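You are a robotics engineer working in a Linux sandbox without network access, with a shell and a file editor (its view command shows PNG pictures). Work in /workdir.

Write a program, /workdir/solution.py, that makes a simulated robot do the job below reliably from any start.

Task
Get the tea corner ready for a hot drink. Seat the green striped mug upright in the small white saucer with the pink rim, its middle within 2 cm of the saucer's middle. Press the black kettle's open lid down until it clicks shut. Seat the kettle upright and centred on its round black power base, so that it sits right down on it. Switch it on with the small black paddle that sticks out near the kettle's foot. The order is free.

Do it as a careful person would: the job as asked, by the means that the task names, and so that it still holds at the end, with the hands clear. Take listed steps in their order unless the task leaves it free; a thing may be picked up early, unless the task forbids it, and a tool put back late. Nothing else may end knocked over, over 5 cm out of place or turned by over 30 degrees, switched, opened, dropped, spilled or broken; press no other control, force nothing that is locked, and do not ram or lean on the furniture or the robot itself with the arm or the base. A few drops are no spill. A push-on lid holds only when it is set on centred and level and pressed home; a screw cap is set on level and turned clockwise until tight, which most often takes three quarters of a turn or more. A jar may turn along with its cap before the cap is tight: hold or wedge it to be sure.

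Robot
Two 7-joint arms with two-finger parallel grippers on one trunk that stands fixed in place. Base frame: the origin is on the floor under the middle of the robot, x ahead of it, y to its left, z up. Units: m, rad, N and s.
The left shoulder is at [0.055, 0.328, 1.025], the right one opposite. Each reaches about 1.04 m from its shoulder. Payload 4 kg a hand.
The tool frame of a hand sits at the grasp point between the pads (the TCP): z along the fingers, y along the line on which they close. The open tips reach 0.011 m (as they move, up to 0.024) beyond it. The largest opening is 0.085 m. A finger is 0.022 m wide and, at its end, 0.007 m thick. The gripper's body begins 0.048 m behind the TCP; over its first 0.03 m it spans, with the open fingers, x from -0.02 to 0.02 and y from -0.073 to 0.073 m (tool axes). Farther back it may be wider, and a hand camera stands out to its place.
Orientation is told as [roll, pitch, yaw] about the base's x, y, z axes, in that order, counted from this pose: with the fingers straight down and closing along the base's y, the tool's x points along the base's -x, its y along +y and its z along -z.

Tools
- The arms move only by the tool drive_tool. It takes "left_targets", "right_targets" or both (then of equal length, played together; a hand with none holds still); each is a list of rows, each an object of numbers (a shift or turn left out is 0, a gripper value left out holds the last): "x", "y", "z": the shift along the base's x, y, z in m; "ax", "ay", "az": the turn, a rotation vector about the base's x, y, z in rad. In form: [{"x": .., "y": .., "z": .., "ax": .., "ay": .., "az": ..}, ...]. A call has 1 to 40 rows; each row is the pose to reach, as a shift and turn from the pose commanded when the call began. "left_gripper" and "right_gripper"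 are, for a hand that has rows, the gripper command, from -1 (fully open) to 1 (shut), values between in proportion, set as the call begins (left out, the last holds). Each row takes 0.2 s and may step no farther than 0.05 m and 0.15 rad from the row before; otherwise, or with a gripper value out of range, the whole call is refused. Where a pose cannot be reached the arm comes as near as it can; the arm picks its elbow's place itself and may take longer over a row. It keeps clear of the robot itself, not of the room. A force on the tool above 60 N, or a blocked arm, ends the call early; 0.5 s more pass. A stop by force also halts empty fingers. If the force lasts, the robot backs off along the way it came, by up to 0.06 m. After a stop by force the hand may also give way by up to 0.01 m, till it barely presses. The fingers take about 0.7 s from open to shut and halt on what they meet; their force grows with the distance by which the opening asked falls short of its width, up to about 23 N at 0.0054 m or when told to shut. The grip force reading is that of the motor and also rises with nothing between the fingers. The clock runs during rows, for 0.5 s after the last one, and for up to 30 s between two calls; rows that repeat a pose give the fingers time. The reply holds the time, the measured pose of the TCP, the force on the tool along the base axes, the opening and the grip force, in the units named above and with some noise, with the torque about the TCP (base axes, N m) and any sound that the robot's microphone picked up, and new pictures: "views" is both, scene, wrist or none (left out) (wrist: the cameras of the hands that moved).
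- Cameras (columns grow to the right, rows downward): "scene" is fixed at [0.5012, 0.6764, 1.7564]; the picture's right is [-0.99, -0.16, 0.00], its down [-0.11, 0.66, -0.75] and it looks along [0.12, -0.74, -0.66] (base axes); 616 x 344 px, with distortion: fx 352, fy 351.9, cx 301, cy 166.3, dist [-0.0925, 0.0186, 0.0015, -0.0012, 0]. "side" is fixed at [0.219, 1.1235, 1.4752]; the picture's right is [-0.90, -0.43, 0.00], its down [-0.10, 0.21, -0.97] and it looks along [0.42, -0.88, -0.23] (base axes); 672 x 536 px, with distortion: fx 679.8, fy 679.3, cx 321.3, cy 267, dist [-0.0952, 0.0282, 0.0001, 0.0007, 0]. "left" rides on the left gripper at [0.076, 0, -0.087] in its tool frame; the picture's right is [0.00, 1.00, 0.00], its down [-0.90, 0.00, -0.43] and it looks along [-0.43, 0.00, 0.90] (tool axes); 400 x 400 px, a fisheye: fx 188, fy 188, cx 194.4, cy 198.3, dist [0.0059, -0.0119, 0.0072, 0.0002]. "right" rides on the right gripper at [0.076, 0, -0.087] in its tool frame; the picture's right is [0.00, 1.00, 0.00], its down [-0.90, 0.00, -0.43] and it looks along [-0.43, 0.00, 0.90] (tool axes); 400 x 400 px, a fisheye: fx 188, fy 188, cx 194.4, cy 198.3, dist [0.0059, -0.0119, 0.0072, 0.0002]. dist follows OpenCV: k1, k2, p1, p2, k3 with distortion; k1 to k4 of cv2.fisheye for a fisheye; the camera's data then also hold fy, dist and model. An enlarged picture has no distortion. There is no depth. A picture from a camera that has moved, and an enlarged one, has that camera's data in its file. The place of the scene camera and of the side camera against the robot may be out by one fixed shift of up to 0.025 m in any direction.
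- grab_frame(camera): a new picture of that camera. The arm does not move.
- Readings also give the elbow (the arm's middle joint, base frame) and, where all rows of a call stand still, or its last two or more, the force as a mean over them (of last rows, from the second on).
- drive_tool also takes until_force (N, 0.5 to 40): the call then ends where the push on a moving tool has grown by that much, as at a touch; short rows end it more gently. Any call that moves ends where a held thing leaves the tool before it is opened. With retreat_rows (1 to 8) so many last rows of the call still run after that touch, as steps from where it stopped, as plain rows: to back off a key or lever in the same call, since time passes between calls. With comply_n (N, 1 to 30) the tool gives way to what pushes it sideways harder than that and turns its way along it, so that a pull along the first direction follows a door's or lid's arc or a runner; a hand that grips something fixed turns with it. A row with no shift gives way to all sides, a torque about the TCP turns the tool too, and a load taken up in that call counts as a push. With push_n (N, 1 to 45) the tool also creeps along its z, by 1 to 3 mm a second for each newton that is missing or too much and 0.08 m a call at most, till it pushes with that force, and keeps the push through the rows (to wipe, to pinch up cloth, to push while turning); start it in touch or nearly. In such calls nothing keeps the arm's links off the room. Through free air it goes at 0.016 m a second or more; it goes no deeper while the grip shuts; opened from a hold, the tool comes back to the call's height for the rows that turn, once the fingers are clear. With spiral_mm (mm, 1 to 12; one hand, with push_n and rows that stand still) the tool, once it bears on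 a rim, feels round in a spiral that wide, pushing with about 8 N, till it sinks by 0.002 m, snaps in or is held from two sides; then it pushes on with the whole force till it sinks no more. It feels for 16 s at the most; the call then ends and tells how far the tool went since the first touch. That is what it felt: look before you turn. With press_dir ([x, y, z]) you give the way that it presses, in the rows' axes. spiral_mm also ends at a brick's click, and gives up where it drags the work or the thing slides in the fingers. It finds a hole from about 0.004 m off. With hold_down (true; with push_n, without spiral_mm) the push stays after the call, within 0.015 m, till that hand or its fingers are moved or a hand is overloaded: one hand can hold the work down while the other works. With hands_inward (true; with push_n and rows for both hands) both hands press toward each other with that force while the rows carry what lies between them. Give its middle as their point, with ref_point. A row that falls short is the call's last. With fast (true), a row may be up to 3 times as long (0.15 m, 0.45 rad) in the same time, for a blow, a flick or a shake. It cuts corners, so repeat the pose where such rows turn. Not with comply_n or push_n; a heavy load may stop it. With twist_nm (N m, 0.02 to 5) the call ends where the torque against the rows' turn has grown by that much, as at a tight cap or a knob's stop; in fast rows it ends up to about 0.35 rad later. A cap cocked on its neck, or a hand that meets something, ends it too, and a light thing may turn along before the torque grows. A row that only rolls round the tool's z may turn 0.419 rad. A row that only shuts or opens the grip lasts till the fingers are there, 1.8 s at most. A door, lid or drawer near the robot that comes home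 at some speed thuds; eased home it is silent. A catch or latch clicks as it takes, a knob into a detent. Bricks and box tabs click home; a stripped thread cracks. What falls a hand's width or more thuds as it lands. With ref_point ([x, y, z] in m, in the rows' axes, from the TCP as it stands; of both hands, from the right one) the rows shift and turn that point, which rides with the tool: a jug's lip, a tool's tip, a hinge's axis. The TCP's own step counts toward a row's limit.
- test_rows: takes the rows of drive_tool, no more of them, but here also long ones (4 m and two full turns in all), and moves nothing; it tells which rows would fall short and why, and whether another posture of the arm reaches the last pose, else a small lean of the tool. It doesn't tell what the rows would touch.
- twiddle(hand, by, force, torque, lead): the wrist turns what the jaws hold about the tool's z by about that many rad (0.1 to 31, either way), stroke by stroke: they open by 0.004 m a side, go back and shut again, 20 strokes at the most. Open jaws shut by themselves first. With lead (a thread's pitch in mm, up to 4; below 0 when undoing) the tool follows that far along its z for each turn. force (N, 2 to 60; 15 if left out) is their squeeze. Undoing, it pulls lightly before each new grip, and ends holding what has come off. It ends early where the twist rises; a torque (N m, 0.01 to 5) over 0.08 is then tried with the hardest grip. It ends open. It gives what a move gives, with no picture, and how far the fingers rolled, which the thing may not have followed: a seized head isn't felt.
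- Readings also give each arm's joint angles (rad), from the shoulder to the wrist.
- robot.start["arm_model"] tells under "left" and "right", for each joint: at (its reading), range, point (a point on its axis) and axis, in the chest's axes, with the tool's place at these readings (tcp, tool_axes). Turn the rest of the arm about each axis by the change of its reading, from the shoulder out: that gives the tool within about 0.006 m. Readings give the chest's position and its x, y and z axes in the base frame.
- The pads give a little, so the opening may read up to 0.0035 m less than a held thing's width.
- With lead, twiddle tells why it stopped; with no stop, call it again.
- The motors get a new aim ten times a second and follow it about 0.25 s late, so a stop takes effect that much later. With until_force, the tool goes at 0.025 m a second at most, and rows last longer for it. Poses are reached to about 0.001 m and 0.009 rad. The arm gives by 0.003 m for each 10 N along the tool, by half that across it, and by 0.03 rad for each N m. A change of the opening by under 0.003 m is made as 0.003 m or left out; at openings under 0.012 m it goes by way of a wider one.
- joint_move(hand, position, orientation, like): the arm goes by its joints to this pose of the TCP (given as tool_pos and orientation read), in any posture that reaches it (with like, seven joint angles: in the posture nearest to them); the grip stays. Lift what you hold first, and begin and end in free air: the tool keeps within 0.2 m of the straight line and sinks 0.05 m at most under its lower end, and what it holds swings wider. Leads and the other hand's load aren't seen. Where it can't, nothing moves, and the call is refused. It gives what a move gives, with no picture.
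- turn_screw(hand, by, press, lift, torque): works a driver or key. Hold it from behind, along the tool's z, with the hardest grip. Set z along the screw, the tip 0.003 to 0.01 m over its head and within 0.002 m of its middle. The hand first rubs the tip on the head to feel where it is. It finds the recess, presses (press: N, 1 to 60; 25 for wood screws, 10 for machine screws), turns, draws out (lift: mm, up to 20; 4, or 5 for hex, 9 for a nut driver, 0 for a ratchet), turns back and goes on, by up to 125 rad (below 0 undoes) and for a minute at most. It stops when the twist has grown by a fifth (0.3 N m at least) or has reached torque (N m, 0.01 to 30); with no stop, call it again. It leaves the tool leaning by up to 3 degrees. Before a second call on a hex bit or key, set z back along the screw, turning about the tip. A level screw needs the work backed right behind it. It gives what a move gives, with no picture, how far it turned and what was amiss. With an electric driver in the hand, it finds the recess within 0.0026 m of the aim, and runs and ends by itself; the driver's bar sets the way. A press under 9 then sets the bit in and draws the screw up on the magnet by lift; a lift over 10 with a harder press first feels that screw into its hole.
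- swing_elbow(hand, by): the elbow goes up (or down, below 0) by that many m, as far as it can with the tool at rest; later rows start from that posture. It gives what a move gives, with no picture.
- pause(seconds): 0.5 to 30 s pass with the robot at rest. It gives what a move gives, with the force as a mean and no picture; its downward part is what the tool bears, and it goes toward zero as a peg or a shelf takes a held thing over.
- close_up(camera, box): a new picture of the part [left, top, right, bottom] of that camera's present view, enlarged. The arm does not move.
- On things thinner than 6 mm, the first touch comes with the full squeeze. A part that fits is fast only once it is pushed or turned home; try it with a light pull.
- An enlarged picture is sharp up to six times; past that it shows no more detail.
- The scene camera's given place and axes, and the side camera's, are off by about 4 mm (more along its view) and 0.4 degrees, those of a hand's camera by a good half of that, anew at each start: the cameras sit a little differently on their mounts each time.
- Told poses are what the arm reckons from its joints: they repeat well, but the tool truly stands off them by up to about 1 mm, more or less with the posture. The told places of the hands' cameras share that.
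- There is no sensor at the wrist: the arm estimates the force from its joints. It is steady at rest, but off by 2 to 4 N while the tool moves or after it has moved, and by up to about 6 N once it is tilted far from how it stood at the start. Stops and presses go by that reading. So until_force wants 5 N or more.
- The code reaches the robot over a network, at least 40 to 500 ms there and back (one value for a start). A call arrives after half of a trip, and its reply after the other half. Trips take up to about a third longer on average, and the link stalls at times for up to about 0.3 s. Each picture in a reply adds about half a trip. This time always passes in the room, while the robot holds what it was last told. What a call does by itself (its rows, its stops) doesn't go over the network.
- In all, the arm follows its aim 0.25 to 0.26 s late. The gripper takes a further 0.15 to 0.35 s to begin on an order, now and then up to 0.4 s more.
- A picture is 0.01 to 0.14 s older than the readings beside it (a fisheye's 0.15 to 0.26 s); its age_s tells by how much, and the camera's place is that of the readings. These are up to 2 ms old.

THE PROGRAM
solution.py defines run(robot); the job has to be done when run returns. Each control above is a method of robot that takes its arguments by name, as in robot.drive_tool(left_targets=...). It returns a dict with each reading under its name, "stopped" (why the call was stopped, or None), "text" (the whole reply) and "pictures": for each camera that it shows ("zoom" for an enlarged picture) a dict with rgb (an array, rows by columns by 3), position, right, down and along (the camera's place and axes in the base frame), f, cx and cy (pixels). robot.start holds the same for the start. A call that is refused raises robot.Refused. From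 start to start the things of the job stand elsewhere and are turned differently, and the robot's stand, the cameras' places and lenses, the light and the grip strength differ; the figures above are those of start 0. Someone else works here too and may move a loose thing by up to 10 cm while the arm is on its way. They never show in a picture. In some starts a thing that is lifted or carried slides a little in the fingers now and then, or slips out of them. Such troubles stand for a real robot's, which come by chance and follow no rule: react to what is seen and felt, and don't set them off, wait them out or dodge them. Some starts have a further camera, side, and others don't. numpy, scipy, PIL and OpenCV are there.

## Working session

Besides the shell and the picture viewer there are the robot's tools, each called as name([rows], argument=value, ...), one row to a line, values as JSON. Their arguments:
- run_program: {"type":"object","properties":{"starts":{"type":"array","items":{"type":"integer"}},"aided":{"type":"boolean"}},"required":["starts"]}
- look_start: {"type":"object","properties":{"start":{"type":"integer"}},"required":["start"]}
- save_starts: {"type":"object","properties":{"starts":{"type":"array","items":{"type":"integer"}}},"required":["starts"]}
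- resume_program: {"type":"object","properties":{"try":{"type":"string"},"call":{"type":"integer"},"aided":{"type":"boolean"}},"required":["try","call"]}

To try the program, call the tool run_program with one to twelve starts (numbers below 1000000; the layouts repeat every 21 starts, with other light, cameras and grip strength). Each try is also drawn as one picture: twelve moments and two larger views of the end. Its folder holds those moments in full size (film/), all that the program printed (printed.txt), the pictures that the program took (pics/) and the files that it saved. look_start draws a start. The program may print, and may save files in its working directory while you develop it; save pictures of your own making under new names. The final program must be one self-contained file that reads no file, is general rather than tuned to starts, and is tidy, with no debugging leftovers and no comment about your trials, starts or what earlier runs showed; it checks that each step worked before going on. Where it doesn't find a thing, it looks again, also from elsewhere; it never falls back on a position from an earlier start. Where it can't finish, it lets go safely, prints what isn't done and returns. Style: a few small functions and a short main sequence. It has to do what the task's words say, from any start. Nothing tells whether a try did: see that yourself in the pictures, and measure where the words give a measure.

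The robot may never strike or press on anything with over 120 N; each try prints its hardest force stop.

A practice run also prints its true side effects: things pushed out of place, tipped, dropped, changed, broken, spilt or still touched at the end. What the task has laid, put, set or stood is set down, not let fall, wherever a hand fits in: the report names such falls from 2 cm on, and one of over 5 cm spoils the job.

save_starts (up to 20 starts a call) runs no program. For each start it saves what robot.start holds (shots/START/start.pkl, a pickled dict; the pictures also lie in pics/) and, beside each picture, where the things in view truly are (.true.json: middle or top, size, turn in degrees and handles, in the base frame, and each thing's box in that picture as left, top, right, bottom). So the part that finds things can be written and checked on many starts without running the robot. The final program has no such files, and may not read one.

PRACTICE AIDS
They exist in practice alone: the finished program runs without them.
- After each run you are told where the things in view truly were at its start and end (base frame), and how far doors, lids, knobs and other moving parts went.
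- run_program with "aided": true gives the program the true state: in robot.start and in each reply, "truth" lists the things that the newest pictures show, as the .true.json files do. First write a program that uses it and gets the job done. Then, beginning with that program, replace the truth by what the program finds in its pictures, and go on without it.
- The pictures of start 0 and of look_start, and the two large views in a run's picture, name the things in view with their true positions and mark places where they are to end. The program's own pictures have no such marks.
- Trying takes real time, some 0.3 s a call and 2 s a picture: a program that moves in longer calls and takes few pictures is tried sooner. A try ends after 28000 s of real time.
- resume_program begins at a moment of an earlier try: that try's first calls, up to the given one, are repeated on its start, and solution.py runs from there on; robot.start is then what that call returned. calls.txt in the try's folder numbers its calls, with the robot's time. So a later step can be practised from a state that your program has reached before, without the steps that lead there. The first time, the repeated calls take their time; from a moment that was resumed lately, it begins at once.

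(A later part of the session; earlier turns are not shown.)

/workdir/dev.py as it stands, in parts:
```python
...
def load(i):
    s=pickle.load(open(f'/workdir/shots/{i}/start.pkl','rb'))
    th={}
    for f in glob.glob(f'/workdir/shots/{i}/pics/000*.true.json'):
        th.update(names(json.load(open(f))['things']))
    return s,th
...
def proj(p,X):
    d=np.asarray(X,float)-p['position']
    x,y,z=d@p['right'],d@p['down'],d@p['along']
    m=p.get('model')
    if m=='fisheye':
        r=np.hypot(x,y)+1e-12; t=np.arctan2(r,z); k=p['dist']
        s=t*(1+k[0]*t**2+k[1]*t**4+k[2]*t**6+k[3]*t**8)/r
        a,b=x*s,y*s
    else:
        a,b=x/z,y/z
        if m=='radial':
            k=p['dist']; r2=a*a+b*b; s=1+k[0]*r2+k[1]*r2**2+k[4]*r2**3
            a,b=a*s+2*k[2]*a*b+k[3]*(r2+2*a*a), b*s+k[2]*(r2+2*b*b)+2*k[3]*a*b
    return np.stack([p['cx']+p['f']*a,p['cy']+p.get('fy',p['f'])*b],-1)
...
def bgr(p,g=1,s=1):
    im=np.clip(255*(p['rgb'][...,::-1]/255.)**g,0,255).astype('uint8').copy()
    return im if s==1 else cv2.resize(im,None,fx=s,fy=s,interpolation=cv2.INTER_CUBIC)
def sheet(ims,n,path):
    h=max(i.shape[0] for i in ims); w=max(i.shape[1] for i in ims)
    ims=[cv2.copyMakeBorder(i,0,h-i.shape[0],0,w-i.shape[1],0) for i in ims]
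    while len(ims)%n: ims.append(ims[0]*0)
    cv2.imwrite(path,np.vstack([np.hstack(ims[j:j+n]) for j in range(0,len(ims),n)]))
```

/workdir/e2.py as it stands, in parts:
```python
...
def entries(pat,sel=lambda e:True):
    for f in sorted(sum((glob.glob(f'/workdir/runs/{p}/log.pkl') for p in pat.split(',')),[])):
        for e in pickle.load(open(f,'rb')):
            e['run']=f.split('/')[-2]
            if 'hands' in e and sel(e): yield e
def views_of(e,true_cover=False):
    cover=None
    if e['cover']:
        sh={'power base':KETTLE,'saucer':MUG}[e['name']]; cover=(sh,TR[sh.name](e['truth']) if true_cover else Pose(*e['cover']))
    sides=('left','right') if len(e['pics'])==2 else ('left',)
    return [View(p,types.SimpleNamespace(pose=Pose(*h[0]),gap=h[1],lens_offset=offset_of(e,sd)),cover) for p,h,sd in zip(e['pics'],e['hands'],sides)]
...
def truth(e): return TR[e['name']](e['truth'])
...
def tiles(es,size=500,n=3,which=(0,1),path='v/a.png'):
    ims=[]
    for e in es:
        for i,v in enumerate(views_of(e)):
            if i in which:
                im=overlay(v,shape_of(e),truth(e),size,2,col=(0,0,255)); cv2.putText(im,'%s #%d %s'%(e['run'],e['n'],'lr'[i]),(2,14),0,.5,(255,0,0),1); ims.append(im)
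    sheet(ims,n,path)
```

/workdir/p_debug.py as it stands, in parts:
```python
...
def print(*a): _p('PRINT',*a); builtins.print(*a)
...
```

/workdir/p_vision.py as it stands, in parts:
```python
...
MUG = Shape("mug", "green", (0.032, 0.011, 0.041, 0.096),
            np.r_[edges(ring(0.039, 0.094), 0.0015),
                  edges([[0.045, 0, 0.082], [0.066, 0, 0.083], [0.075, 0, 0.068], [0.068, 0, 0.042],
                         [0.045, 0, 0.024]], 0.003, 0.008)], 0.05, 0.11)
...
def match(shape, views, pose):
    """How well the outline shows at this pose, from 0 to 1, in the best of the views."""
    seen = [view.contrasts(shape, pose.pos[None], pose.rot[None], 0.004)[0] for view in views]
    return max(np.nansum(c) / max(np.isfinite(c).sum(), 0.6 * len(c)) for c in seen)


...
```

```bash
cd /workdir && for r in 014_start26 014_start29; do echo == $r; awk '/STEP seat_mug/{p=1} /STEP switch_on/{p=0} p' runs/$r/log.txt | grep -E "V |PRINT|SEATED|grasp|let_go" | sed 's/check_seated\///g' | cut -c1-170; done
```

```text
== 014_start26
153   V find/spot wide #89 mug [0.71  0.243 0.945] yaw 176 lean 0.0 m 0.47 0.18 ERR [5. 3. 0.] [ 0.  0. -4.] tilt 0
153   V find/spot near #91 mug [0.708 0.242 0.945] yaw 175 lean 0.0 m 0.78z 0.15z ERR [4. 2. 0.] [ 0.  0. -5.] tilt 0
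153   V find/spot wide #93 saucer [ 0.818 -0.038  0.945] yaw 12 lean 0.0 m 0.37 0.05 ERR [10.  4.  0.]
153   V find/spot near #95 saucer [ 0.814 -0.037  0.945] yaw 137 lean 0.0 m 0.93z -0.07z ERR [6. 5. 0.]
166   V approach/spot wide #99 mug [0.706 0.252 0.945] yaw 180 lean 0.0 m 0.77 -0.02 ERR [ 11. -86.   0.] [ 0.  0. -6.] tilt 0
166   V approach/spot near #101 mug [0.682 0.281 0.945] yaw 39 lean 0.0 m 0.17 0.03z ERR [-14. -58.   0.] [  -0.   -0. -147.] tilt 0
166 PRINT Seat the mug in the saucer: the mug is out of sight.
179   V find/spot wide #107 mug [0.702 0.34  0.945] yaw -178 lean 0.0 m 0.47 0.18 ERR [7. 2. 0.] [ 0.  0. -4.] tilt 0
179   V find/spot near #109 mug [0.699 0.34  0.945] yaw -177 lean 0.0 m 0.80z 0.14z ERR [3. 2. 0.] [ 0.  0. -3.] tilt 0
179   V find/spot near #111 mug [0.709 0.263 0.945] yaw 121 lean 0.0 m 0.12z 0.06z ERR [ 14. -75.   0.] [  0.   0. -65.] tilt 0
179   V find/spot wide #113 saucer [ 0.818 -0.037  0.945] yaw 81 lean 0.0 m 0.31 0.08 ERR [10.  5.  0.]
179   V find/spot near #115 saucer [ 0.814 -0.037  0.945] yaw 110 lean 0.0 m 0.93z -0.06z ERR [6. 5. 0.]
193   V approach/spot wide #119 mug [0.632 0.307 0.945] yaw 56 lean 0.0 m 0.45 0.04 ERR [-64. -31.   0.] [  -0.   -0. -130.] tilt 0
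193   V approach/spot near #121 mug [0.631 0.306 0.945] yaw -6 lean 0.0 m 0.46 0.05z ERR [-64. -32.   0.] [  0.   0. 168.] tilt 0
193   V approach/spot near #123 mug [0.698 0.342 0.945] yaw -174 lean 0.0 m 0.79 0.18z ERR [3. 4. 0.] [ 0.  0. -0.] tilt 0
204 #125 l d grasp [0.698 0.342 1.013] F [-0. -2.  2.] gap 0.0763 q [-0.2  0.4 -0.2  1.7  0.4  0.4 -0.4] 
206   V held #127 mug [0.698 0.342 0.98 ] yaw -174 lean 1.8 m 0.63 ERR [ 3.  1. -4.] [-2. -0. -1.] tilt 0
211   V spot wide #130 saucer [ 0.813 -0.038  0.945] yaw 95 lean 0.0 m 0.97 0.09 ERR [5. 4. 0.]
211   V spot near #132 saucer [ 0.812 -0.037  0.945] yaw -155 lean 0.0 m 1.00z -0.04z ERR [4. 5. 0.]
211   V held #133 mug [0.771 0.112 0.983] yaw 148 lean 3.7 m 0.72 ERR [ 3.  4. -6.] [ 4.  0. -1.] tilt 2
216   V held #135 mug [ 0.812 -0.04   0.988] yaw 148 lean 2.8 m 0.70 ERR [ 3. -2. -3.] [-3. -1. -1.] tilt 3
218   V spot wide #138 saucer [ 0.88  -0.114  0.945] yaw 18 lean 0.0 m 0.16 0.03 ERR [ 72. -72.   0.]
218   V spot near #140 saucer [ 0.877 -0.126  0.945] yaw -126 lean 0.0 m 0.10z 0.02z ERR [ 69. -84.   0.]
218   V spot near #142 saucer [ 0.806 -0.044  0.945] yaw -146 lean 0.0 m 0.00z 0.43z ERR [-2. -2.  0.]
227 #144 l d let_go [ 0.81  -0.039  1.022] F [-0. -0.  1.] gap 0.0851 q [ 0.2  0.9 -0.5  0.8  0.4  0.8  0. ] 
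229 #145 l d let_go [0.752 0.    1.105] F [-1.  0. -1.] gap 0.0851 q [ 0.1  0.7 -0.6  0.9  0.4  0.9  0. ] 
229   V spot wide #147 mug [ 0.814 -0.041  0.952] yaw 142 lean 0.0 m 0.80 0.10 ERR [3. 1. 0.] [0. 0. 0.] tilt 0
229   V spot near #149 mug [ 0.812 -0.04   0.952] yaw 141 lean 0.0 m 0.82z 0.19z ERR [2. 1. 0.] [ 0.  0. -1.] tilt 0
229   V spot wide #151 saucer [0.846 0.047 0.945] yaw 127 lean 0.0 m 0.12 0.05 ERR [38. 88.  0.]
229   V spot near #153 saucer [0.852 0.047 0.945] yaw -148 lean 0.0 m 0.11z 0.08z ERR [44. 88.  0.]
229   V spot near #155 saucer [ 0.812 -0.04   0.945] yaw 126 lean 0.0 m 0.60z 0.03z ERR [4. 1. 0.]
229   SEATED mug off 0.5 TRUE off 2.2 z 7.0 lean 0.0
== 014_start29
243   V find/spot wide #124 mug [0.819 0.418 0.945] yaw 179 lean 0.0 m 0.43 0.20 ERR [ 2. -1.  0.] [ 0.  0. -1.] tilt 0
243   V find/spot near #126 mug [0.816 0.417 0.945] yaw 180 lean 0.0 m 0.69z 0.17z ERR [-1. -2.  0.] [ 0.  0. -0.] tilt 0
243   V find/spot wide #128 saucer [0.82  0.138 0.945] yaw 11 lean 0.0 m 0.49 0.09 ERR [ 4. -3.  0.]
243   V find/spot near #130 saucer [0.815 0.139 0.945] yaw 145 lean 0.0 m 0.99z -0.00z ERR [-1. -2.  0.]
253   V approach/spot wide #134 mug [0.817 0.418 0.945] yaw -180 lean 0.0 m 0.80 0.20 ERR [-0. -1.  0.] [0. 0. 0.] tilt 0
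253   V approach/spot near #136 mug [0.817 0.419 0.945] yaw -180 lean 0.0 m 0.86 0.15z ERR [-0. -0.  0.] [0. 0. 0.] tilt 0
262 #138 l d grasp [0.817 0.418 1.012] F [ 0. -2.  1.] gap 0.0753 q [-0.2  0.7  0.   1.2 -0.2  0.6  0.3] 
264   V held #140 mug [0.827 0.416 0.961] yaw -180 lean 7.8 m 0.68 ERR [ 4. -3. 14.] [-1. -8.  0.] tilt 3
268   V spot wide #143 saucer [0.817 0.14  0.945] yaw 80 lean 0.0 m 0.99 0.14 ERR [ 1. -1.  0.]
268   V spot near #145 saucer [0.816 0.14  0.945] yaw -25 lean 0.0 m 1.00z 0.01z ERR [-0. -1.  0.]
268   V held #146 mug [0.821 0.293 0.976] yaw 145 lean 3.1 m 0.91 ERR [-2.  2.  1.] [3. 2. 0.] tilt 5
272   V held #148 mug [0.816 0.14  0.985] yaw 145 lean 0.2 m 0.92 ERR [-1. -0.  2.] [ 0. -0.  0.] tilt 2
274   V spot wide #151 saucer [0.936 0.089 0.945] yaw -85 lean 0.0 m 0.11 -0.01 ERR [120. -52.   0.]
274   V spot near #153 saucer [0.946 0.097 0.945] yaw -24 lean 0.0 m 0.02z -0.01z ERR [130. -44.   0.]
274   V spot near #155 saucer [0.808 0.135 0.945] yaw -128 lean 0.0 m 0.00z 0.53z ERR [-8. -6.  0.]
281 #157 l d let_go [0.816 0.139 1.056] F [ 1. -1.  2.] gap 0.0851 q [ 0.1  0.8 -0.2  0.8 -0.2  1.   0.5] 
283 #158 l d let_go [0.764 0.176 1.146] F [ 1. -1. -0.] gap 0.0851 q [ 0.   0.6 -0.2  0.8 -0.2  1.1  0.5] 
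283   V spot wide #160 mug [0.751 0.16  0.952] yaw 16 lean 0.0 m 0.48 -0.04 ERR [-67.  19.   0.] [  -0.   -0. -129.] tilt 0
283   V spot near #162 mug [0.748 0.156 0.945] yaw 19 lean 0.0 m 0.47z -0.01z ERR [-70.  16.  -7.] [  -0.   -0. -126.] tilt 0
283   V spot near #164 mug [0.788 0.147 0.952] yaw -38 lean 0.0 m 0.28z 0.12z ERR [-29.   6.   0.] [  0.   0. 177.] tilt 0
283   V spot wide #166 saucer [0.816 0.14  0.945] yaw -1 lean 0.0 m 0.16 0.06 ERR [ 0. -1.  0.]
283   V spot near #168 saucer [0.814 0.139 0.945] yaw -112 lean 0.0 m 0.19z 0.17z ERR [-2. -2.  0.]
283   SEATED mug off 63.4 TRUE off 1.9 z 7.0 lean 0.0
283 PRINT Seat the mug in the saucer: the mug does not stand in the middle of the saucer.
294   V find/spot wide #173 mug [0.817 0.138 0.945] yaw 142 lean 0.0 m 0.31 0.23 ERR [-0. -2. -7.] [ 0.  0. -3.] tilt 0
294   V find/spot near #175 mug [0.819 0.136 0.952] yaw 172 lean 0.0 m 0.55z 0.12z ERR [ 1. -4.  0.] [ 0.  0. 27.] tilt 0
294   V find/spot near #177 mug [0.77  0.179 0.945] yaw -70 lean 0.0 m 0.28z -0.01z ERR [-48.  39.  -7.] [  0.   0. 145.] tilt 0
294   V find/spot wide #179 saucer [ 0.92  -0.585  0.945] yaw 82 lean 0.0 m -0.02 0.27 ERR [ 104. -726.    0.]
294   V find/spot near #181 saucer [ 0.919 -0.581  0.945] yaw 95 lean 0.0 m 0.04z 0.31z ERR [ 103. -722.    0.]
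294   V find/spot near #183 saucer [0.815 0.139 0.945] yaw 85 lean 0.0 m 0.74z -0.09z ERR [-1. -2.  0.]
306   V approach/spot wide #187 mug [0.789 0.196 0.952] yaw -93 lean 0.0 m 0.49 0.03 ERR [-29.  56.   0.] [  0.   0. 122.] tilt 0
306   V approach/spot near #189 mug [0.793 0.194 0.945] yaw -95 lean 0.0 m 0.47 0.10z ERR [-25.  53.  -7.] [  0.   0. 120.] tilt 0
306   V approach/spot near #191 mug [0.817 0.14  0.952] yaw 147 lean 0.0 m 0.72 0.14z ERR [-1.  0.  0.] [0. 0. 2.] tilt 0
316   V approach/spot wide #196 mug [0.817 0.14  0.952] yaw 146 lean 0.0 m 0.73 0.20 ERR [-1. -0.  0.] [0. 0. 1.] tilt 0
316   V approach/spot near #198 mug [0.817 0.14  0.952] yaw 146 lean 0.0 m 0.75 0.14z ERR [-1. -0.  0.] [0. 0. 1.] tilt 0
325 #200 l d grasp [0.817 0.14  1.02 ] F [-0. -3.  2.] gap 0.0787 q [ 0.2  0.7 -0.   1.1 -0.1  0.6  0.2] 
327   V held #202 mug [0.816 0.139 0.985] yaw 146 lean 0.4 m 0.71 ERR [-2.  0.  1.] [-0.  0.  1.] tilt 0
330   V spot wide #205 saucer [0.912 0.025 0.945] yaw -167 lean 0.0 m 0.10 0.05 ERR [  96. -116.    0.]
330   V spot near #207 saucer [0.912 0.03  0.945] yaw -67 lean 0.0 m 0.07z 0.11z ERR [  96. -111.    0.]
330   V spot near #209 saucer [0.808 0.138 0.945] yaw 39 lean 0.0 m 0.00z 0.51z ERR [-8. -3.  0.]
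330   V held #210 mug [0.816 0.14  0.985] yaw 131 lean 0.7 m 0.70 ERR [-2.  1.  0.] [0. 1. 1.] tilt 0
333   V held #212 mug [0.808 0.137 0.986] yaw 131 lean 1.3 m 0.72 ERR [-1. -0.  1.] [-0. -1.  1.] tilt 1
335   V spot wide #215 saucer [0.928 0.146 0.945] yaw 96 lean 0.0 m 0.08 -0.00 ERR [112.   5.   0.]
335   V spot near #217 saucer [0.914 0.119 0.945] yaw 44 lean 0.0 m 0.21z 0.02z ERR [ 98. -22.   0.]
335   V spot near #219 saucer [0.808 0.137 0.945] yaw -166 lean 0.0 m 0.00z 0.51z ERR [-8. -4.  0.]
342 #221 l d let_go [0.81  0.138 1.023] F [ 2. -2.  0.] gap 0.0851 q [ 0.   0.8 -0.3  1.  -0.2  0.7  0.6] 
344 #222 l d let_go [0.752 0.178 1.108] F [ 1. -2.  0.] gap 0.0851 q [-0.1  0.6 -0.3  1.1 -0.2  0.9  0.6] 
344   V spot wide #224 mug [0.816 0.139 0.952] yaw 140 lean 0.0 m 0.81 0.20 ERR [ 1. -0.  0.] [0. 0. 2.] tilt 0
344   V spot near #226 mug [0.815 0.139 0.952] yaw 139 lean 0.0 m 0.83z 0.17z ERR [-1. -0.  0.] [0. 0. 1.] tilt 0
344   V spot wide #228 saucer [0.923 0.09  0.945] yaw -99 lean 0.0 m 0.09 -0.00 ERR [109. -50.   0.]
344   V spot near #230 saucer [0.934 0.125 0.945] yaw -28 lean 0.0 m 0.14z 0.00z ERR [120. -15.   0.]
344   V spot near #232 saucer [0.814 0.14  0.945] yaw 132 lean 0.0 m 0.57z -0.11z ERR [-0. -0.  0.]
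344   SEATED mug off 1.5 TRUE off 1.4 z 7.0 lean 0.0
```

```bash
cd /workdir && cat > t20.py <<'E'
from e2 import *
es=[e for e in entries('014_start29',lambda e:e['name']=='mug' and e['n'] in(140,160,164,175,187,191))]
for e in es:
    vs=views_of(e); t=truth(e); print(e['n'],[round(match(MUG,[v],t),2) for v in vs])
tiles(es,640,3,(0,))
E
python3 t20.py
```

```text
140 [np.float32(0.19)]
160 [np.float64(0.55), np.float64(0.21)]
164 [np.float64(0.53), np.float64(0.26)]
175 [np.float64(0.54), np.float64(0.27)]
187 [np.float64(0.54), np.float64(0.21)]
191 [np.float64(0.61), np.float64(0.23)]
```

View /workdir/v/a.png

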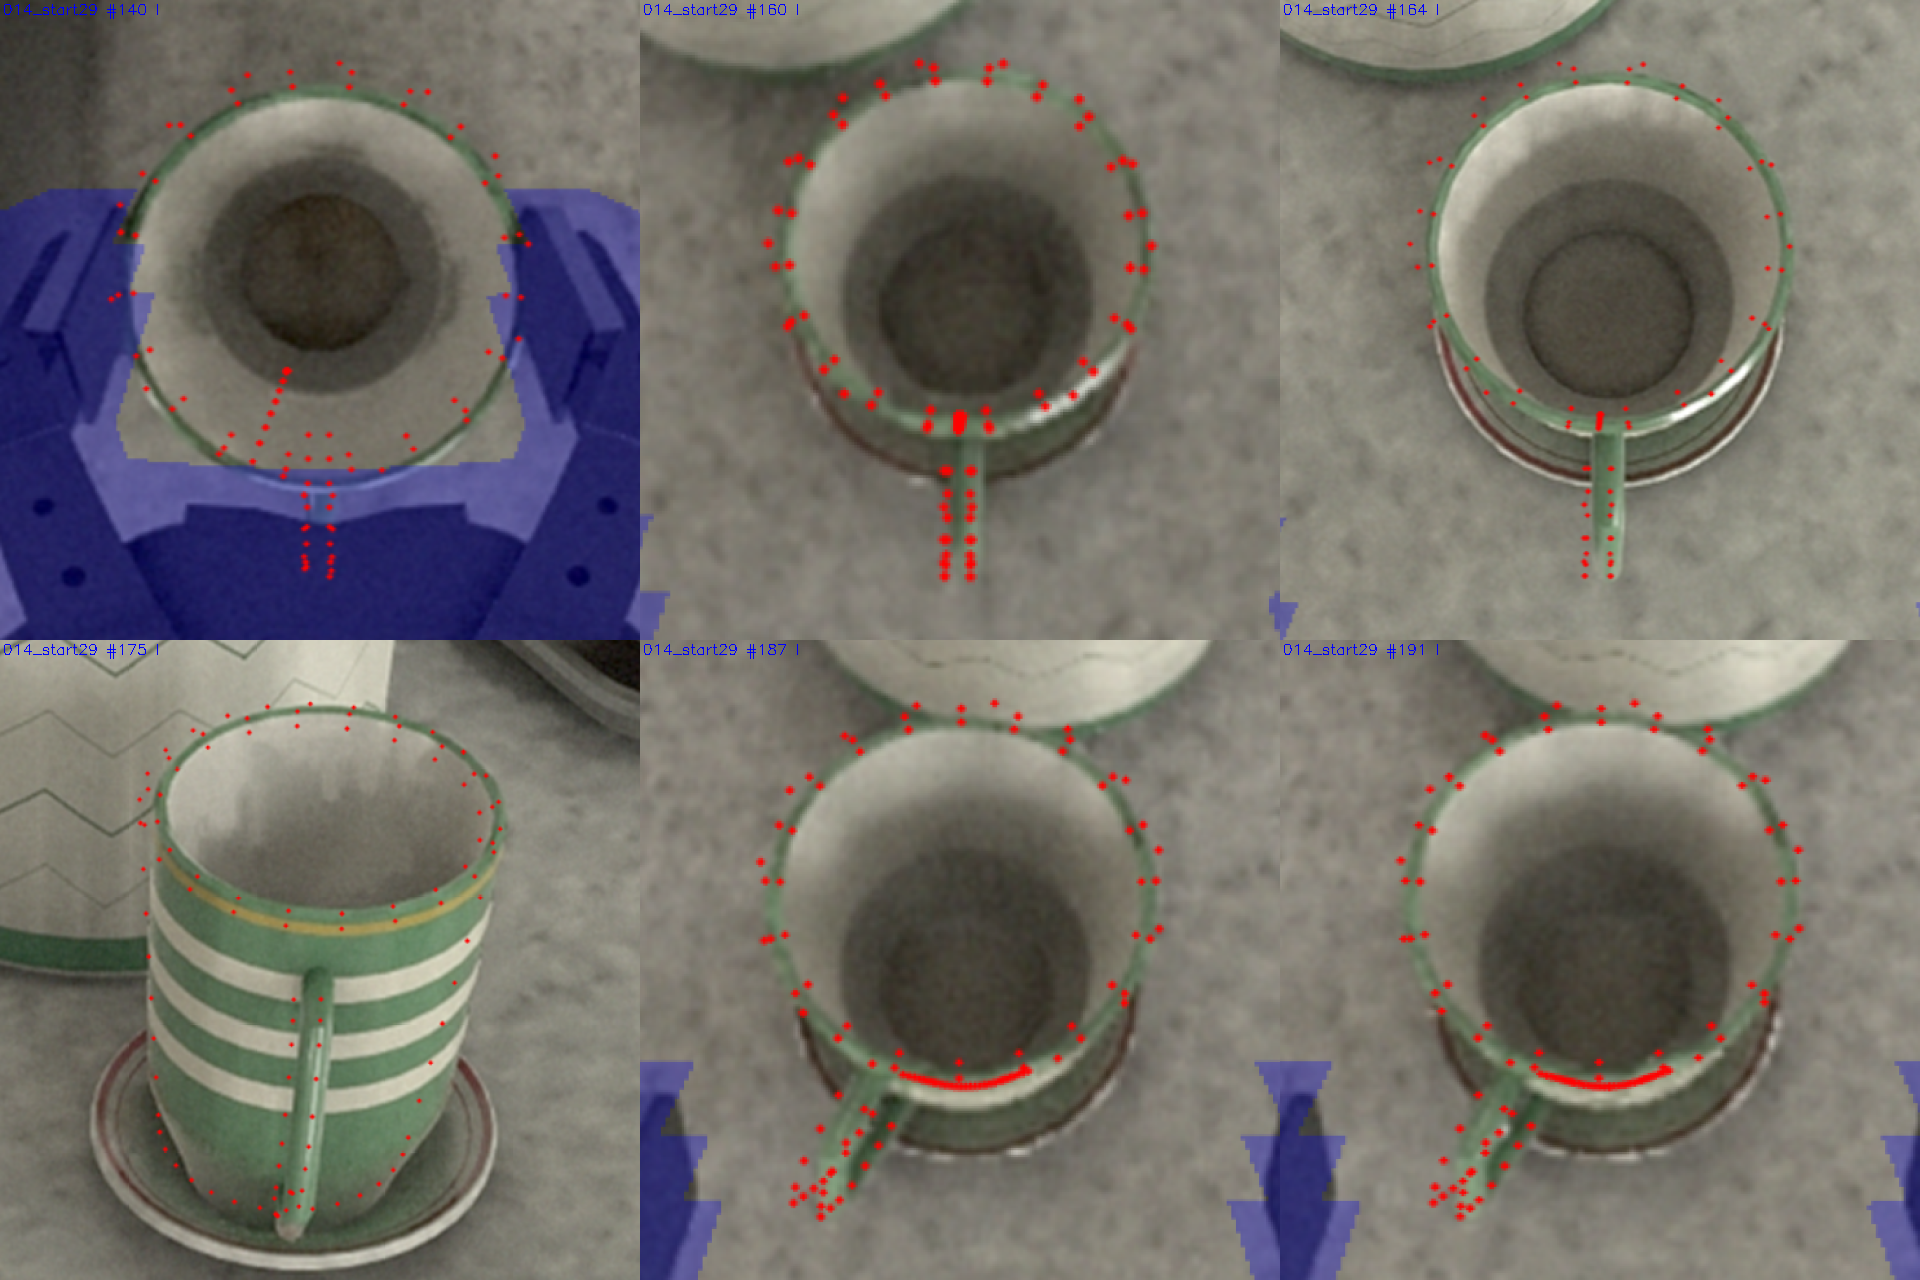

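```bash
cd /workdir && ls runs/007_start16 runs/008_start16 runs/008_start16/film runs/008_start16/pics | head -70; python3 - <<'E'
from dev import *
ims=[]
for i in (16,37):
    s,T=load(i); b=T['kettle base_top']['top']; print(i,b,[ (k,v.get('centre')) for k,v in T.items() if 'cord' in k or 'plug' in k], list(T))
    for c in('scene','side'):
        if c in s['pictures']:
            p=s['pictures'][c]; u=proj(p,np.array(b)); im=cv2.getRectSubPix(bgr(p,.6),(160,160),tuple(map(float,u))); ims.append(cv2.resize(im,None,fx=4,fy=4,interpolation=cv2.INTER_CUBIC))
sheet(ims,3,'v/a.png')
E
```

```text
runs/007_start16:
calls.txt
film
film.png
log.pkl
log.txt
pics
printed.txt
solution.py

runs/008_start16:
calls.txt
film
film.png
log.pkl
log.txt
pics
printed.txt
solution.py

runs/008_start16/film:
00_0s.png
01_12s.png
02_29s.png
03_39s.png
04_53s.png
05_67s.png
06_78s.png
07_89s.png
08_99s.png
09_106s.png
10_119s.png
11_127s.png

runs/008_start16/pics:
000_left.json
000_left.png
000_right.json
000_right.png
000_scene.json
000_scene.png
000_side.json
000_side.png
004_left.json
004_left.png
008_right.json
008_right.png
010_left.json
010_left.png
011_right.json
011_right.png
021_left.json
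021_left.png
022_right.json
022_right.png
026_left.json
026_left.png
027_right.json
027_right.png
029_left.json
029_left.png
030_right.json
030_right.png
033_right.json
033_right.png
035_left.json
035_left.png
036_right.json
036_right.png
040_left.json
16 [0.776, -0.26, 0.962] [] ['green mug', 'rose saucer', 'kettle lid', 'kettle', 'kettle base_top', 'kettle switch', 'kettle base']
37 [0.776, -0.26, 0.962] [] ['green mug', 'rose saucer', 'kettle lid', 'kettle', 'kettle base_top', 'kettle switch', 'kettle base']
```

View /workdir/v/a.png

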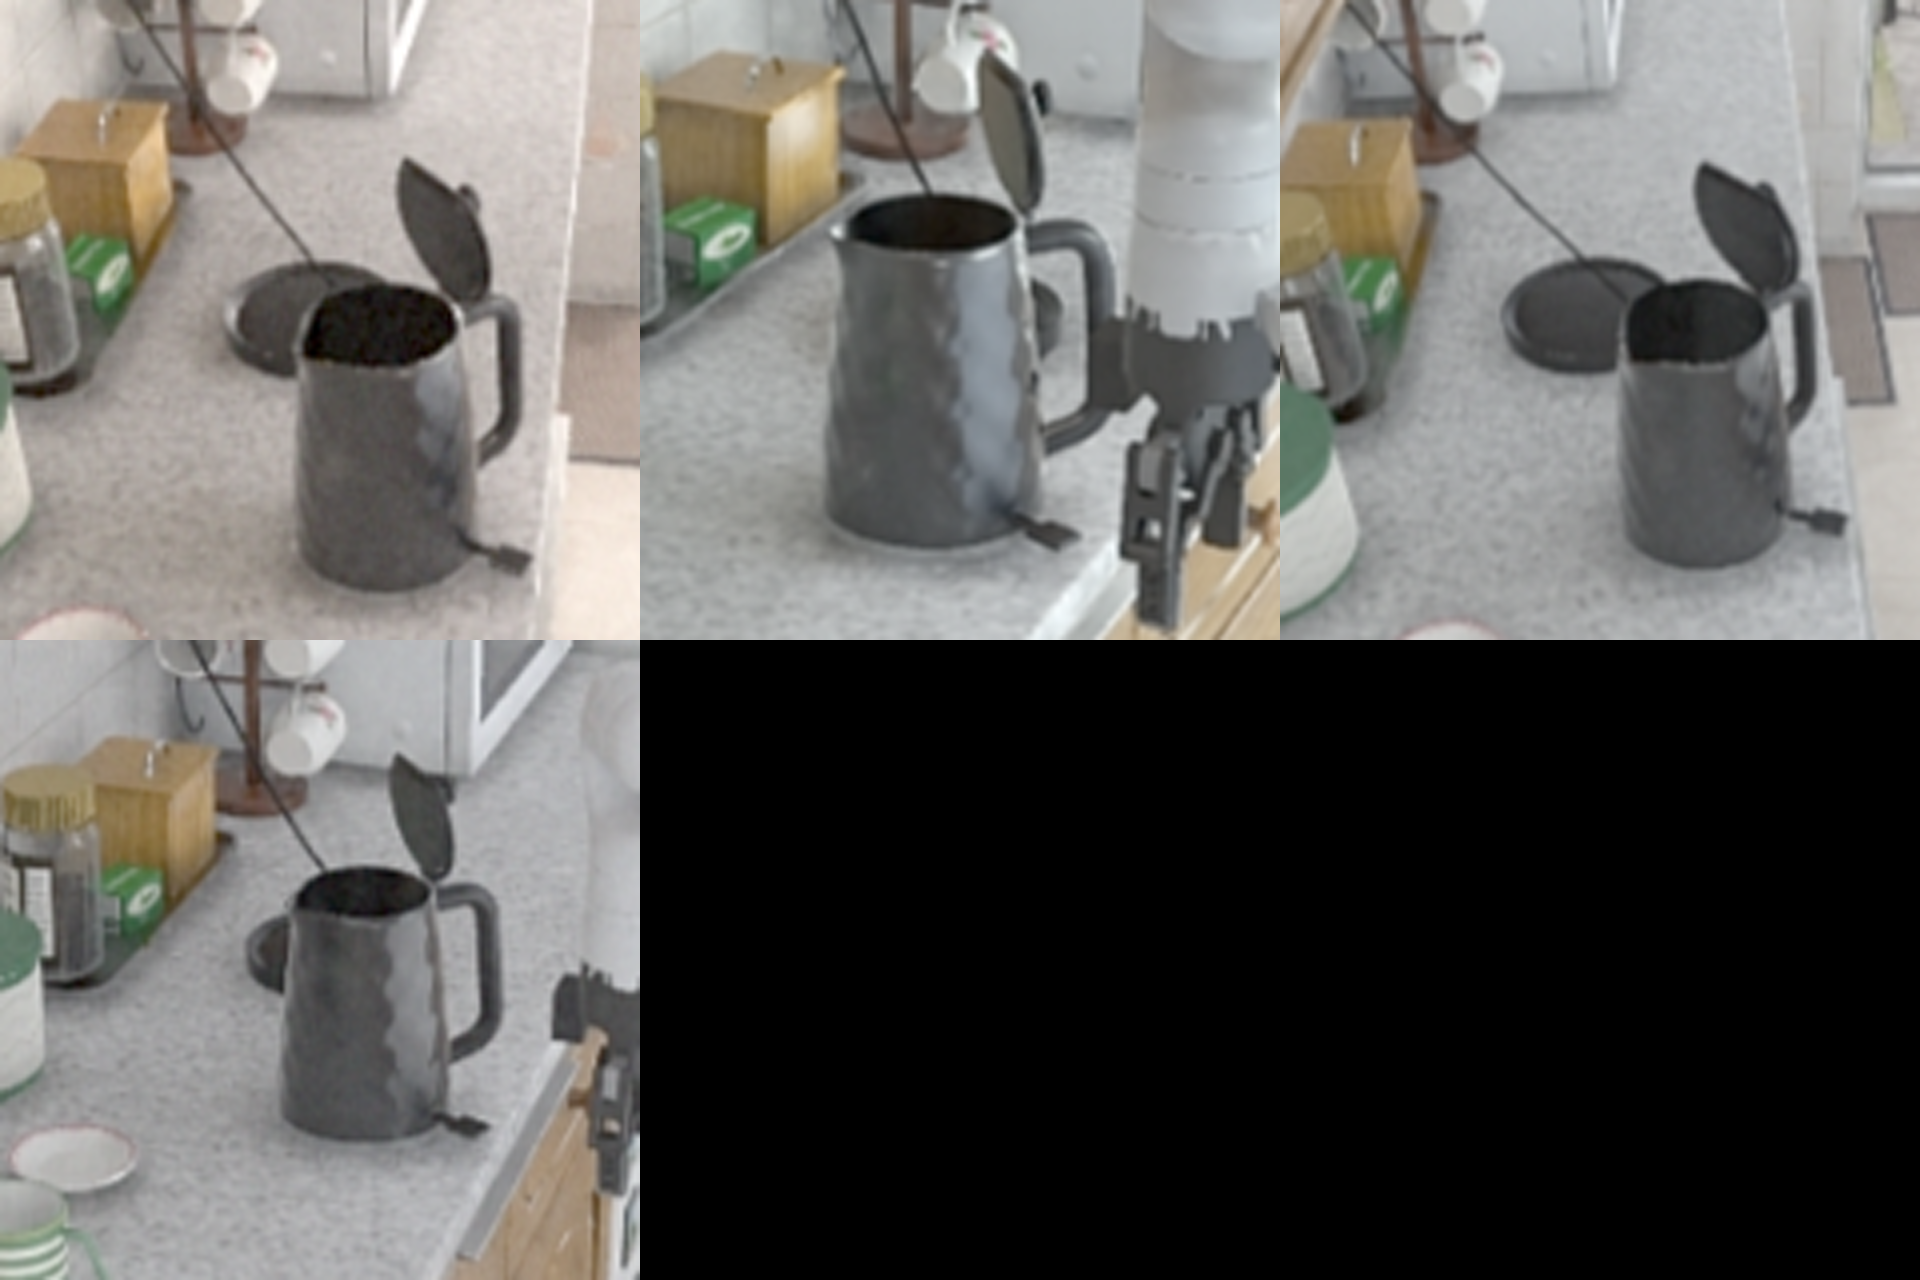

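```bash
cd /workdir && cat runs/008_start16/log.txt | cut -c1-200 | head -70; python3 - <<'E'
from dev import *
import os
ims=[]
for f in sorted(glob.glob('runs/008_start16/pics/0*_*.json')):
    if 'scene' in f or 'side' in f: continue
    j=json.load(open(f)); p={k:(np.array(v) if isinstance(v,list) else v) for k,v in j.items()}
    if 'position' not in p: print(j.keys()); break
    p['rgb']=cv2.imread(f[:-4]+'png')[...,::-1]
    b=np.array([.776,-.26,.962]); u=proj(p,b); d=np.linalg.norm(p['position']-b)
    if not(20<u[0]<380 and 20<u[1]<380): continue
    h=int(188*.4/d); im=cv2.resize(cv2.getRectSubPix(bgr(p,.45),(h,h),tuple(map(float,u))),(480,480),interpolation=cv2.INTER_CUBIC); cv2.putText(im,os.path.basename(f)+' %.2f'%d,(2,14),0,.5,(255,0,0),1); ims.append(im)
sheet(ims[:12],4,'v/a.png')
E
```

```text
l flip 3.6 [0.3736 0.3359 1.1292] F [-0.6 -0.1  0.1] gap 0.085 q [-2.1 -0.1 -2.   1.6 -0.   1.6  0.1] E [0.06 0.3  1.45] miss 0.0002 
l survey 6.0 [0.3605 0.2993 1.2406] F [-0.7  0.6  1. ] gap 0.085 q [-2.2  0.8 -2.8  2.1  0.6  0.9 -0.5] E [-0.14  0.55  1.32] miss 0.0010 
r flip 9.3 [ 0.3744 -0.3355  1.1292] F [ 0.  -3.4 -0.2] gap 0.085 q [ 0.7 -0.   0.7  1.6  0.   1.5  0.1] E [ 0.06 -0.34  1.45] miss 0.0003 
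r survey 11.7 [ 0.3592 -0.3002  1.2403] F [ 5.4 -0.8 -0.9] gap 0.085 q [ 0.7 -0.8  0.2  2.1  0.4  0.8 -0.3] E [-0.16 -0.51  1.33] miss 0.0009 
r lidpre 14.3 [ 0.535  -0.0956  1.2734] F [ 3.6 -1.8 -0.1] gap 0.0 q [ 1.  -0.   0.6  1.4 -0.1  0.9  0.1] E [ 0.06 -0.34  1.45] miss 0.0015 
r lid0 15.6 [ 0.5772 -0.0581  1.257 ] F [ 3.7  0.6 -1.3] gap 0.0 q [ 0.9  0.1  0.6  1.4 -0.2  0.9  0.2] E [ 0.1  -0.29  1.44] miss 0.0008 
r lid1 21.4 [0.6622 0.0168 1.2134] F [4.4 0.4 1.4] gap 0.0 q [ 0.8  0.4  0.6  1.1 -0.4  0.9  0.2] E [ 0.18 -0.2   1.41] miss 0.0004 
r press 22.4 [0.6622 0.0166 1.209 ] F [5.5 0.4 4. ] gap 0.0 q [ 0.8  0.4  0.6  1.1 -0.4  0.9  0.2] E [ 0.18 -0.21  1.41]  
r press 23.3 [0.6622 0.0168 1.2082] F [ 4.8 -1.3 11.7] gap 0.0 q [ 0.8  0.4  0.6  1.2 -0.4  0.8  0.2] E [ 0.18 -0.21  1.41]  
r press 24.3 [0.6629 0.0172 1.2053] F [ 7.9  1.  15.4] gap 0.0 q [ 0.8  0.4  0.5  1.2 -0.4  0.8  0.2] E [ 0.18 -0.21  1.41]  ['heard: click']
r up 25.6 [0.6622 0.0161 1.2461] F [ 3.2  0.7 -0.7] gap 0.0 q [ 0.8  0.4  0.5  1.  -0.4  1.   0.2] E [ 0.19 -0.2   1.4 ] miss 0.0153 
r up 29.0 [ 0.3595 -0.2999  1.2395] F [ 3.9 -0.5 -0.8] gap 0.085 q [ 0.7 -0.8  0.2  2.1  0.4  0.8 -0.3] E [-0.16 -0.52  1.33] miss 0.0007 
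   K lid [0.6629 0.015  0.9445] yaw -139.0 lean(u,v) [0. 0.] lid -0.0 sw 0.0 off [-0.1131  0.275  -0.0175]
l park 31.7 [0.3598 0.52   1.2605] F [ 0.3 -1.7  0.9] gap 0.085 q [-1.8  1.2 -2.5  1.5  0.6  1.5  0.3] E [-0.05  0.7   1.18] miss 0.0005 
side -1
r wpre 38.6 [0.509  0.0117 1.0903] F [ 1.6 -0.5 -1.2] gap 0.085 q [ 1.5  1.   0.7  1.1  0.7  1.6 -2.4] E [0.11 0.02 1.25] miss 0.0009 
   K wpre [0.6629 0.015  0.9445] yaw -139.0 lean(u,v) [0. 0.] lid -0.0 sw 0.0 off [-0.1131  0.275  -0.0175]
r in 43.5 [ 0.573  -0.0633  1.0691] F [ 3.2 -2.9 -1.6] gap 0.0745 q [ 1.4  0.9  0.7  1.3  0.8  1.4 -2.5] E [0.14 0.01 1.27] miss 0.0005 
r grip 46.2 [ 0.572  -0.0655  1.0679] F [ 1.4 -3.9 -0.9] gap 0.0363 q [ 1.4  0.9  0.7  1.3  0.8  1.4 -2.5] E [0.14 0.   1.27]  
   K shut [0.662  0.0167 0.9495] yaw -137.3 lean(u,v) [-3.7 -0.6] lid -0.0 sw 0.0 off [-0.114   0.2767 -0.0125]
r lift 48.7 [ 0.5732 -0.064   1.1091] F [  3.9   0.3 -14.7] gap 0.0363 q [ 1.4  0.9  0.7  1.2  0.8  1.4 -2.5] E [ 0.14 -0.01  1.29] miss 0.0023 
   K lift [0.6694 0.0182 0.9959] yaw -138.7 lean(u,v) [-6.1  0.1] lid -0.0 sw -0.0 off [-0.1066  0.2782  0.0339]
r carry 52.8 [ 0.7019 -0.3466  1.1123] F [  3.7  -2.1 -11.3] gap 0.0343 q [ 1.   0.7  1.   1.8  1.4  0.6 -2.7] E [ 0.21 -0.1   1.34] miss 0.0009 
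l obs 57.1 [0.6731 0.0237 1.1617] F [ 0.6 -1.9 -0.4] gap 0.085 q [-0.5  1.3 -1.9  1.4  0.9  0.7  0.4] E [0.4  0.54 1.14] miss 0.0018 
   K hover [ 0.7783 -0.2524  0.9852] yaw -128.4 lean(u,v) [-3.   0.2] lid -0.0 sw 0.0 off [-0.0037  0.0156  0.0232]
r carry2 58.5 [ 0.7075 -0.3547  1.1096] F [  2.3  -2.6 -13.1] gap 0.0339 q [ 1.   0.7  0.9  1.7  1.3  0.6 -2.6] E [ 0.22 -0.1   1.34] miss 0.0005 
   K hover2 [ 0.7809 -0.2676  0.9768] yaw -130.0 lean(u,v) [-0.1 -0.5] lid -0.0 sw 0.0 off [-0.0041  0.0054  0.0148]
r carry3 60.4 [ 0.7109 -0.3582  1.1069] F [  3.7  -3.1 -12.9] gap 0.0339 q [ 1.   0.7  0.9  1.7  1.3  0.6 -2.6] E [ 0.23 -0.1   1.33] miss 0.0010 
r down 63.0 [ 0.7102 -0.3601  1.0978] F [ 3.  -2.8 -9.5] gap 0.0331 q [ 1.   0.8  0.9  1.7  1.3  0.6 -2.7] E [ 0.23 -0.09  1.33] miss 0.0160 ["stopped in row 10 (right hand): the force on the tool cha
   K down [ 0.786  -0.2702  0.9682] yaw -129.1 lean(u,v) [-1.9  0.1] lid -0.0 sw 0.0 off [0.     0.0038 0.0062]
r grip 66.5 [ 0.7098 -0.3603  1.0972] F [ 3.7 -0.1 -1.7] gap 0.0558 q [ 1.   0.7  0.9  1.7  1.3  0.6 -2.6] E [ 0.23 -0.1   1.33]  
   K open [ 0.7855 -0.2705  0.966 ] yaw -129.1 lean(u,v) [ 2.  -0.5] lid -0.0 sw 0.0 off [-0.0005  0.0035  0.004 ]
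r out 68.2 [ 0.6398 -0.2911  1.1175] F [ 2.5 -2.7 -2.1] gap 0.0554 q [ 1.2  0.6  0.9  1.8  1.2  0.8 -2.6] E [ 0.16 -0.09  1.36] miss 0.0019 
   K seated [ 0.7848 -0.2718  0.9651] yaw -130.8 lean(u,v) [ 3.4 -0.7] lid -0.0 sw 0.0 off [-0.0012  0.0022  0.0031]
l rest 71.9 [0.3601 0.2988 1.2398] F [-0.1 -0.7  0.2] gap 0.085 q [-2.1  0.8 -2.8  2.1  0.8  1.  -0.6] E [-0.1   0.58  1.32] miss 0.0012 
r spre 77.5 [ 0.6092 -0.2594  1.1133] F [ 3.7  1.  -1.4] gap 0.0 q [ 0.6  0.1  0.6  1.8 -0.2  0.6  0.1] E [ 0.11 -0.3   1.44] miss 0.0016 
r sA 79.4 [ 0.6719 -0.2526  1.0365] F [ 2.9 -1.5 -1. ] gap 0.0 q [ 0.4  0.3  0.4  1.7 -0.4  0.4  0.3] E [ 0.2  -0.28  1.42] miss 0.0002 
r spress 84.3 [ 0.6701 -0.2536  1.001 ] F [ 1.4 -1.2  3.2] gap 0.0 q [ 0.3  0.4  0.3  1.8 -0.4  0.3  0.4] E [ 0.21 -0.28  1.41] miss 0.0049 ['heard: click', "stopped in row 20 (right hand): the force 
   K sdown [ 0.7848 -0.2719  0.9697] yaw -130.6 lean(u,v) [-7.3  1.2] lid -0.0 sw 14.0 off [-0.0012  0.0021  0.0077]
r sA 85.3 [ 0.673  -0.2523  1.0354] F [ 2.1 -1.6 -0.2] gap 0.0 q [ 0.4  0.4  0.4  1.7 -0.4  0.4  0.3] E [ 0.2  -0.28  1.42] miss 0.0017 
r sB 86.5 [ 0.6082 -0.2602  1.1136] F [ 3.9  0.8 -0.7] gap 0.0 q [ 0.5  0.1  0.5  1.8 -0.2  0.6  0.1] E [ 0.11 -0.31  1.44] miss 0.0005 
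   K spost [ 0.7859 -0.2703  0.9648] yaw -129.5 lean(u,v) [ 3.7 -0.7] lid -0.0 sw 14.0 off [-0.0011  0.0037  0.0028]
r rest 89.3 [ 0.359  -0.2994  1.2397] F [ 4.7 -0.3 -1.2] gap 0.085 q [ 0.5 -0.7  0.2  2.1  0.2  0.8 -0.1] E [-0.18 -0.48  1.34] miss 0.0012 
l msurvey 90.9 [0.5003 0.22   1.2204] F [0.5 0.2 2.1] gap 0.085 q [-2.   0.2 -2.6  1.7  0.6  0.9 -0.7] E [0.01 0.38 1.44] miss 0.0005 
l mpre 94.3 [0.7435 0.3908 1.0974] F [-0.2  0.4  1.5] gap 0.085 q [-2.8 -0.5 -2.4  1.3 -0.7  0.8  0.5] E [0.26 0.25 1.39] miss 0.0010 
l min 99.5 [0.8141 0.3984 1.013 ] F [-0.8 -1.4  0.7] gap 0.085 q [-2.9 -0.8 -2.4  1.2 -0.9  0.7  0.6] E [0.34 0.25 1.33] miss 0.0008 
l grip 102.7 [0.8145 0.3985 1.0135] F [-2.3 -1.1  2.5] gap 0.0768 q [-2.9 -0.8 -2.4  1.2 -0.9  0.7  0.6] E [0.34 0.25 1.33]  
l mlift 104.0 [0.8142 0.3994 1.0493] F [-1.   0.6  3.6] gap 0.076 q [-2.9 -0.7 -2.4  1.2 -0.8  0.8  0.5] E [0.34 0.25 1.33] miss 0.0012 
{'name': 'green mug', 'centre': [0.799, 0.397, 0.993], 'size': [0.117, 0.076, 0.095], 'yaw': -174.0, 'tilt': 0, 'foot_top_z': [0.945, 1.04], 'handles': [[0.751, 0.392, 1.002]]}
l mnear 105.5 [0.8307 0.3077 1.0814] F [-0.5  0.4 -1. ] gap 0.076 q [-2.8 -0.8 -2.3  1.  -0.7  0.9  0.3] E [0.33 0.2  1.32] miss 0.0025 
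r obsH 109.9 [0.674  0.0052 1.1458] F [3.2 0.5 1.2] gap 0.085 q [ 2.8 -0.5  2.2  1.6  0.   0.2  0.5] E [ 0.26 -0.38  1.39] miss 0.0015 
l mover 112.1 [0.8566 0.1899 1.0843] F [ 0.6 -0.4 -0.2] gap 0.076 q [-2.6 -0.9 -2.2  0.7 -0.7  1.  -0. ] E [0.35 0.15 1.28] miss 0.0005 
l mdown 115.3 [0.8562 0.1901 1.0572] F [-1.7 -0.2  2. ] gap 0.076 q [-2.6 -0.9 -2.2  0.8 -0.7  0.9 -0. ] E [0.35 0.15 1.28] miss 0.0179 ["stopped in row 12 (left hand): the force on the tool changed b
{'name': 'green mug', 'centre': [0.84, 0.188, 1.0], 'size': [0.117, 0.076, 0.095], 'yaw': -174.0, 'tilt': 0, 'foot_top_z': [0.952, 1.048], 'handles': [[0.793, 0.183, 1.01]]}
l grip 117.3 [0.8567 0.1901 1.0573] F [-0.7 -0.8  2.4] gap 0.085 q [-2.6 -0.9 -2.2  0.8 -0.7  0.9 -0. ] E [0.35 0.15 1.27]  
l mout 119.1 [0.786  0.184  1.1416] F [-1.9  0.8  0.6] gap 0.085 q [-2.5 -0.7 -2.1  0.9 -0.6  1.   0. ] E [0.28 0.14 1.33] miss 0.0005 
{'name': 'green mug', 'centre': [0.839, 0.188, 1.0], 'size': [0.117, 0.076, 0.095], 'yaw': -174.0, 'tilt': 0, 'foot_top_z': [0.952, 1.047], 'handles': [[0.792, 0.183, 1.009]]} {'name': 'rose saucer', 
l rest 123.5 [0.3605 0.3007 1.2408] F [ 1.1 -1.1 -0.7] gap 0.085 q [-2.1  0.8 -2.8  2.1  0.8  1.  -0.6] E [-0.1   0.58  1.32] miss 0.0012 
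r rest 127.0 [ 0.3596 -0.3001  1.2389] F [3.5 1.2 0.1] gap 0.085 q [ 0.6 -0.8  0.2  2.1  0.3  0.8 -0.2] E [-0.17 -0.5   1.33] miss 0.0012 
```

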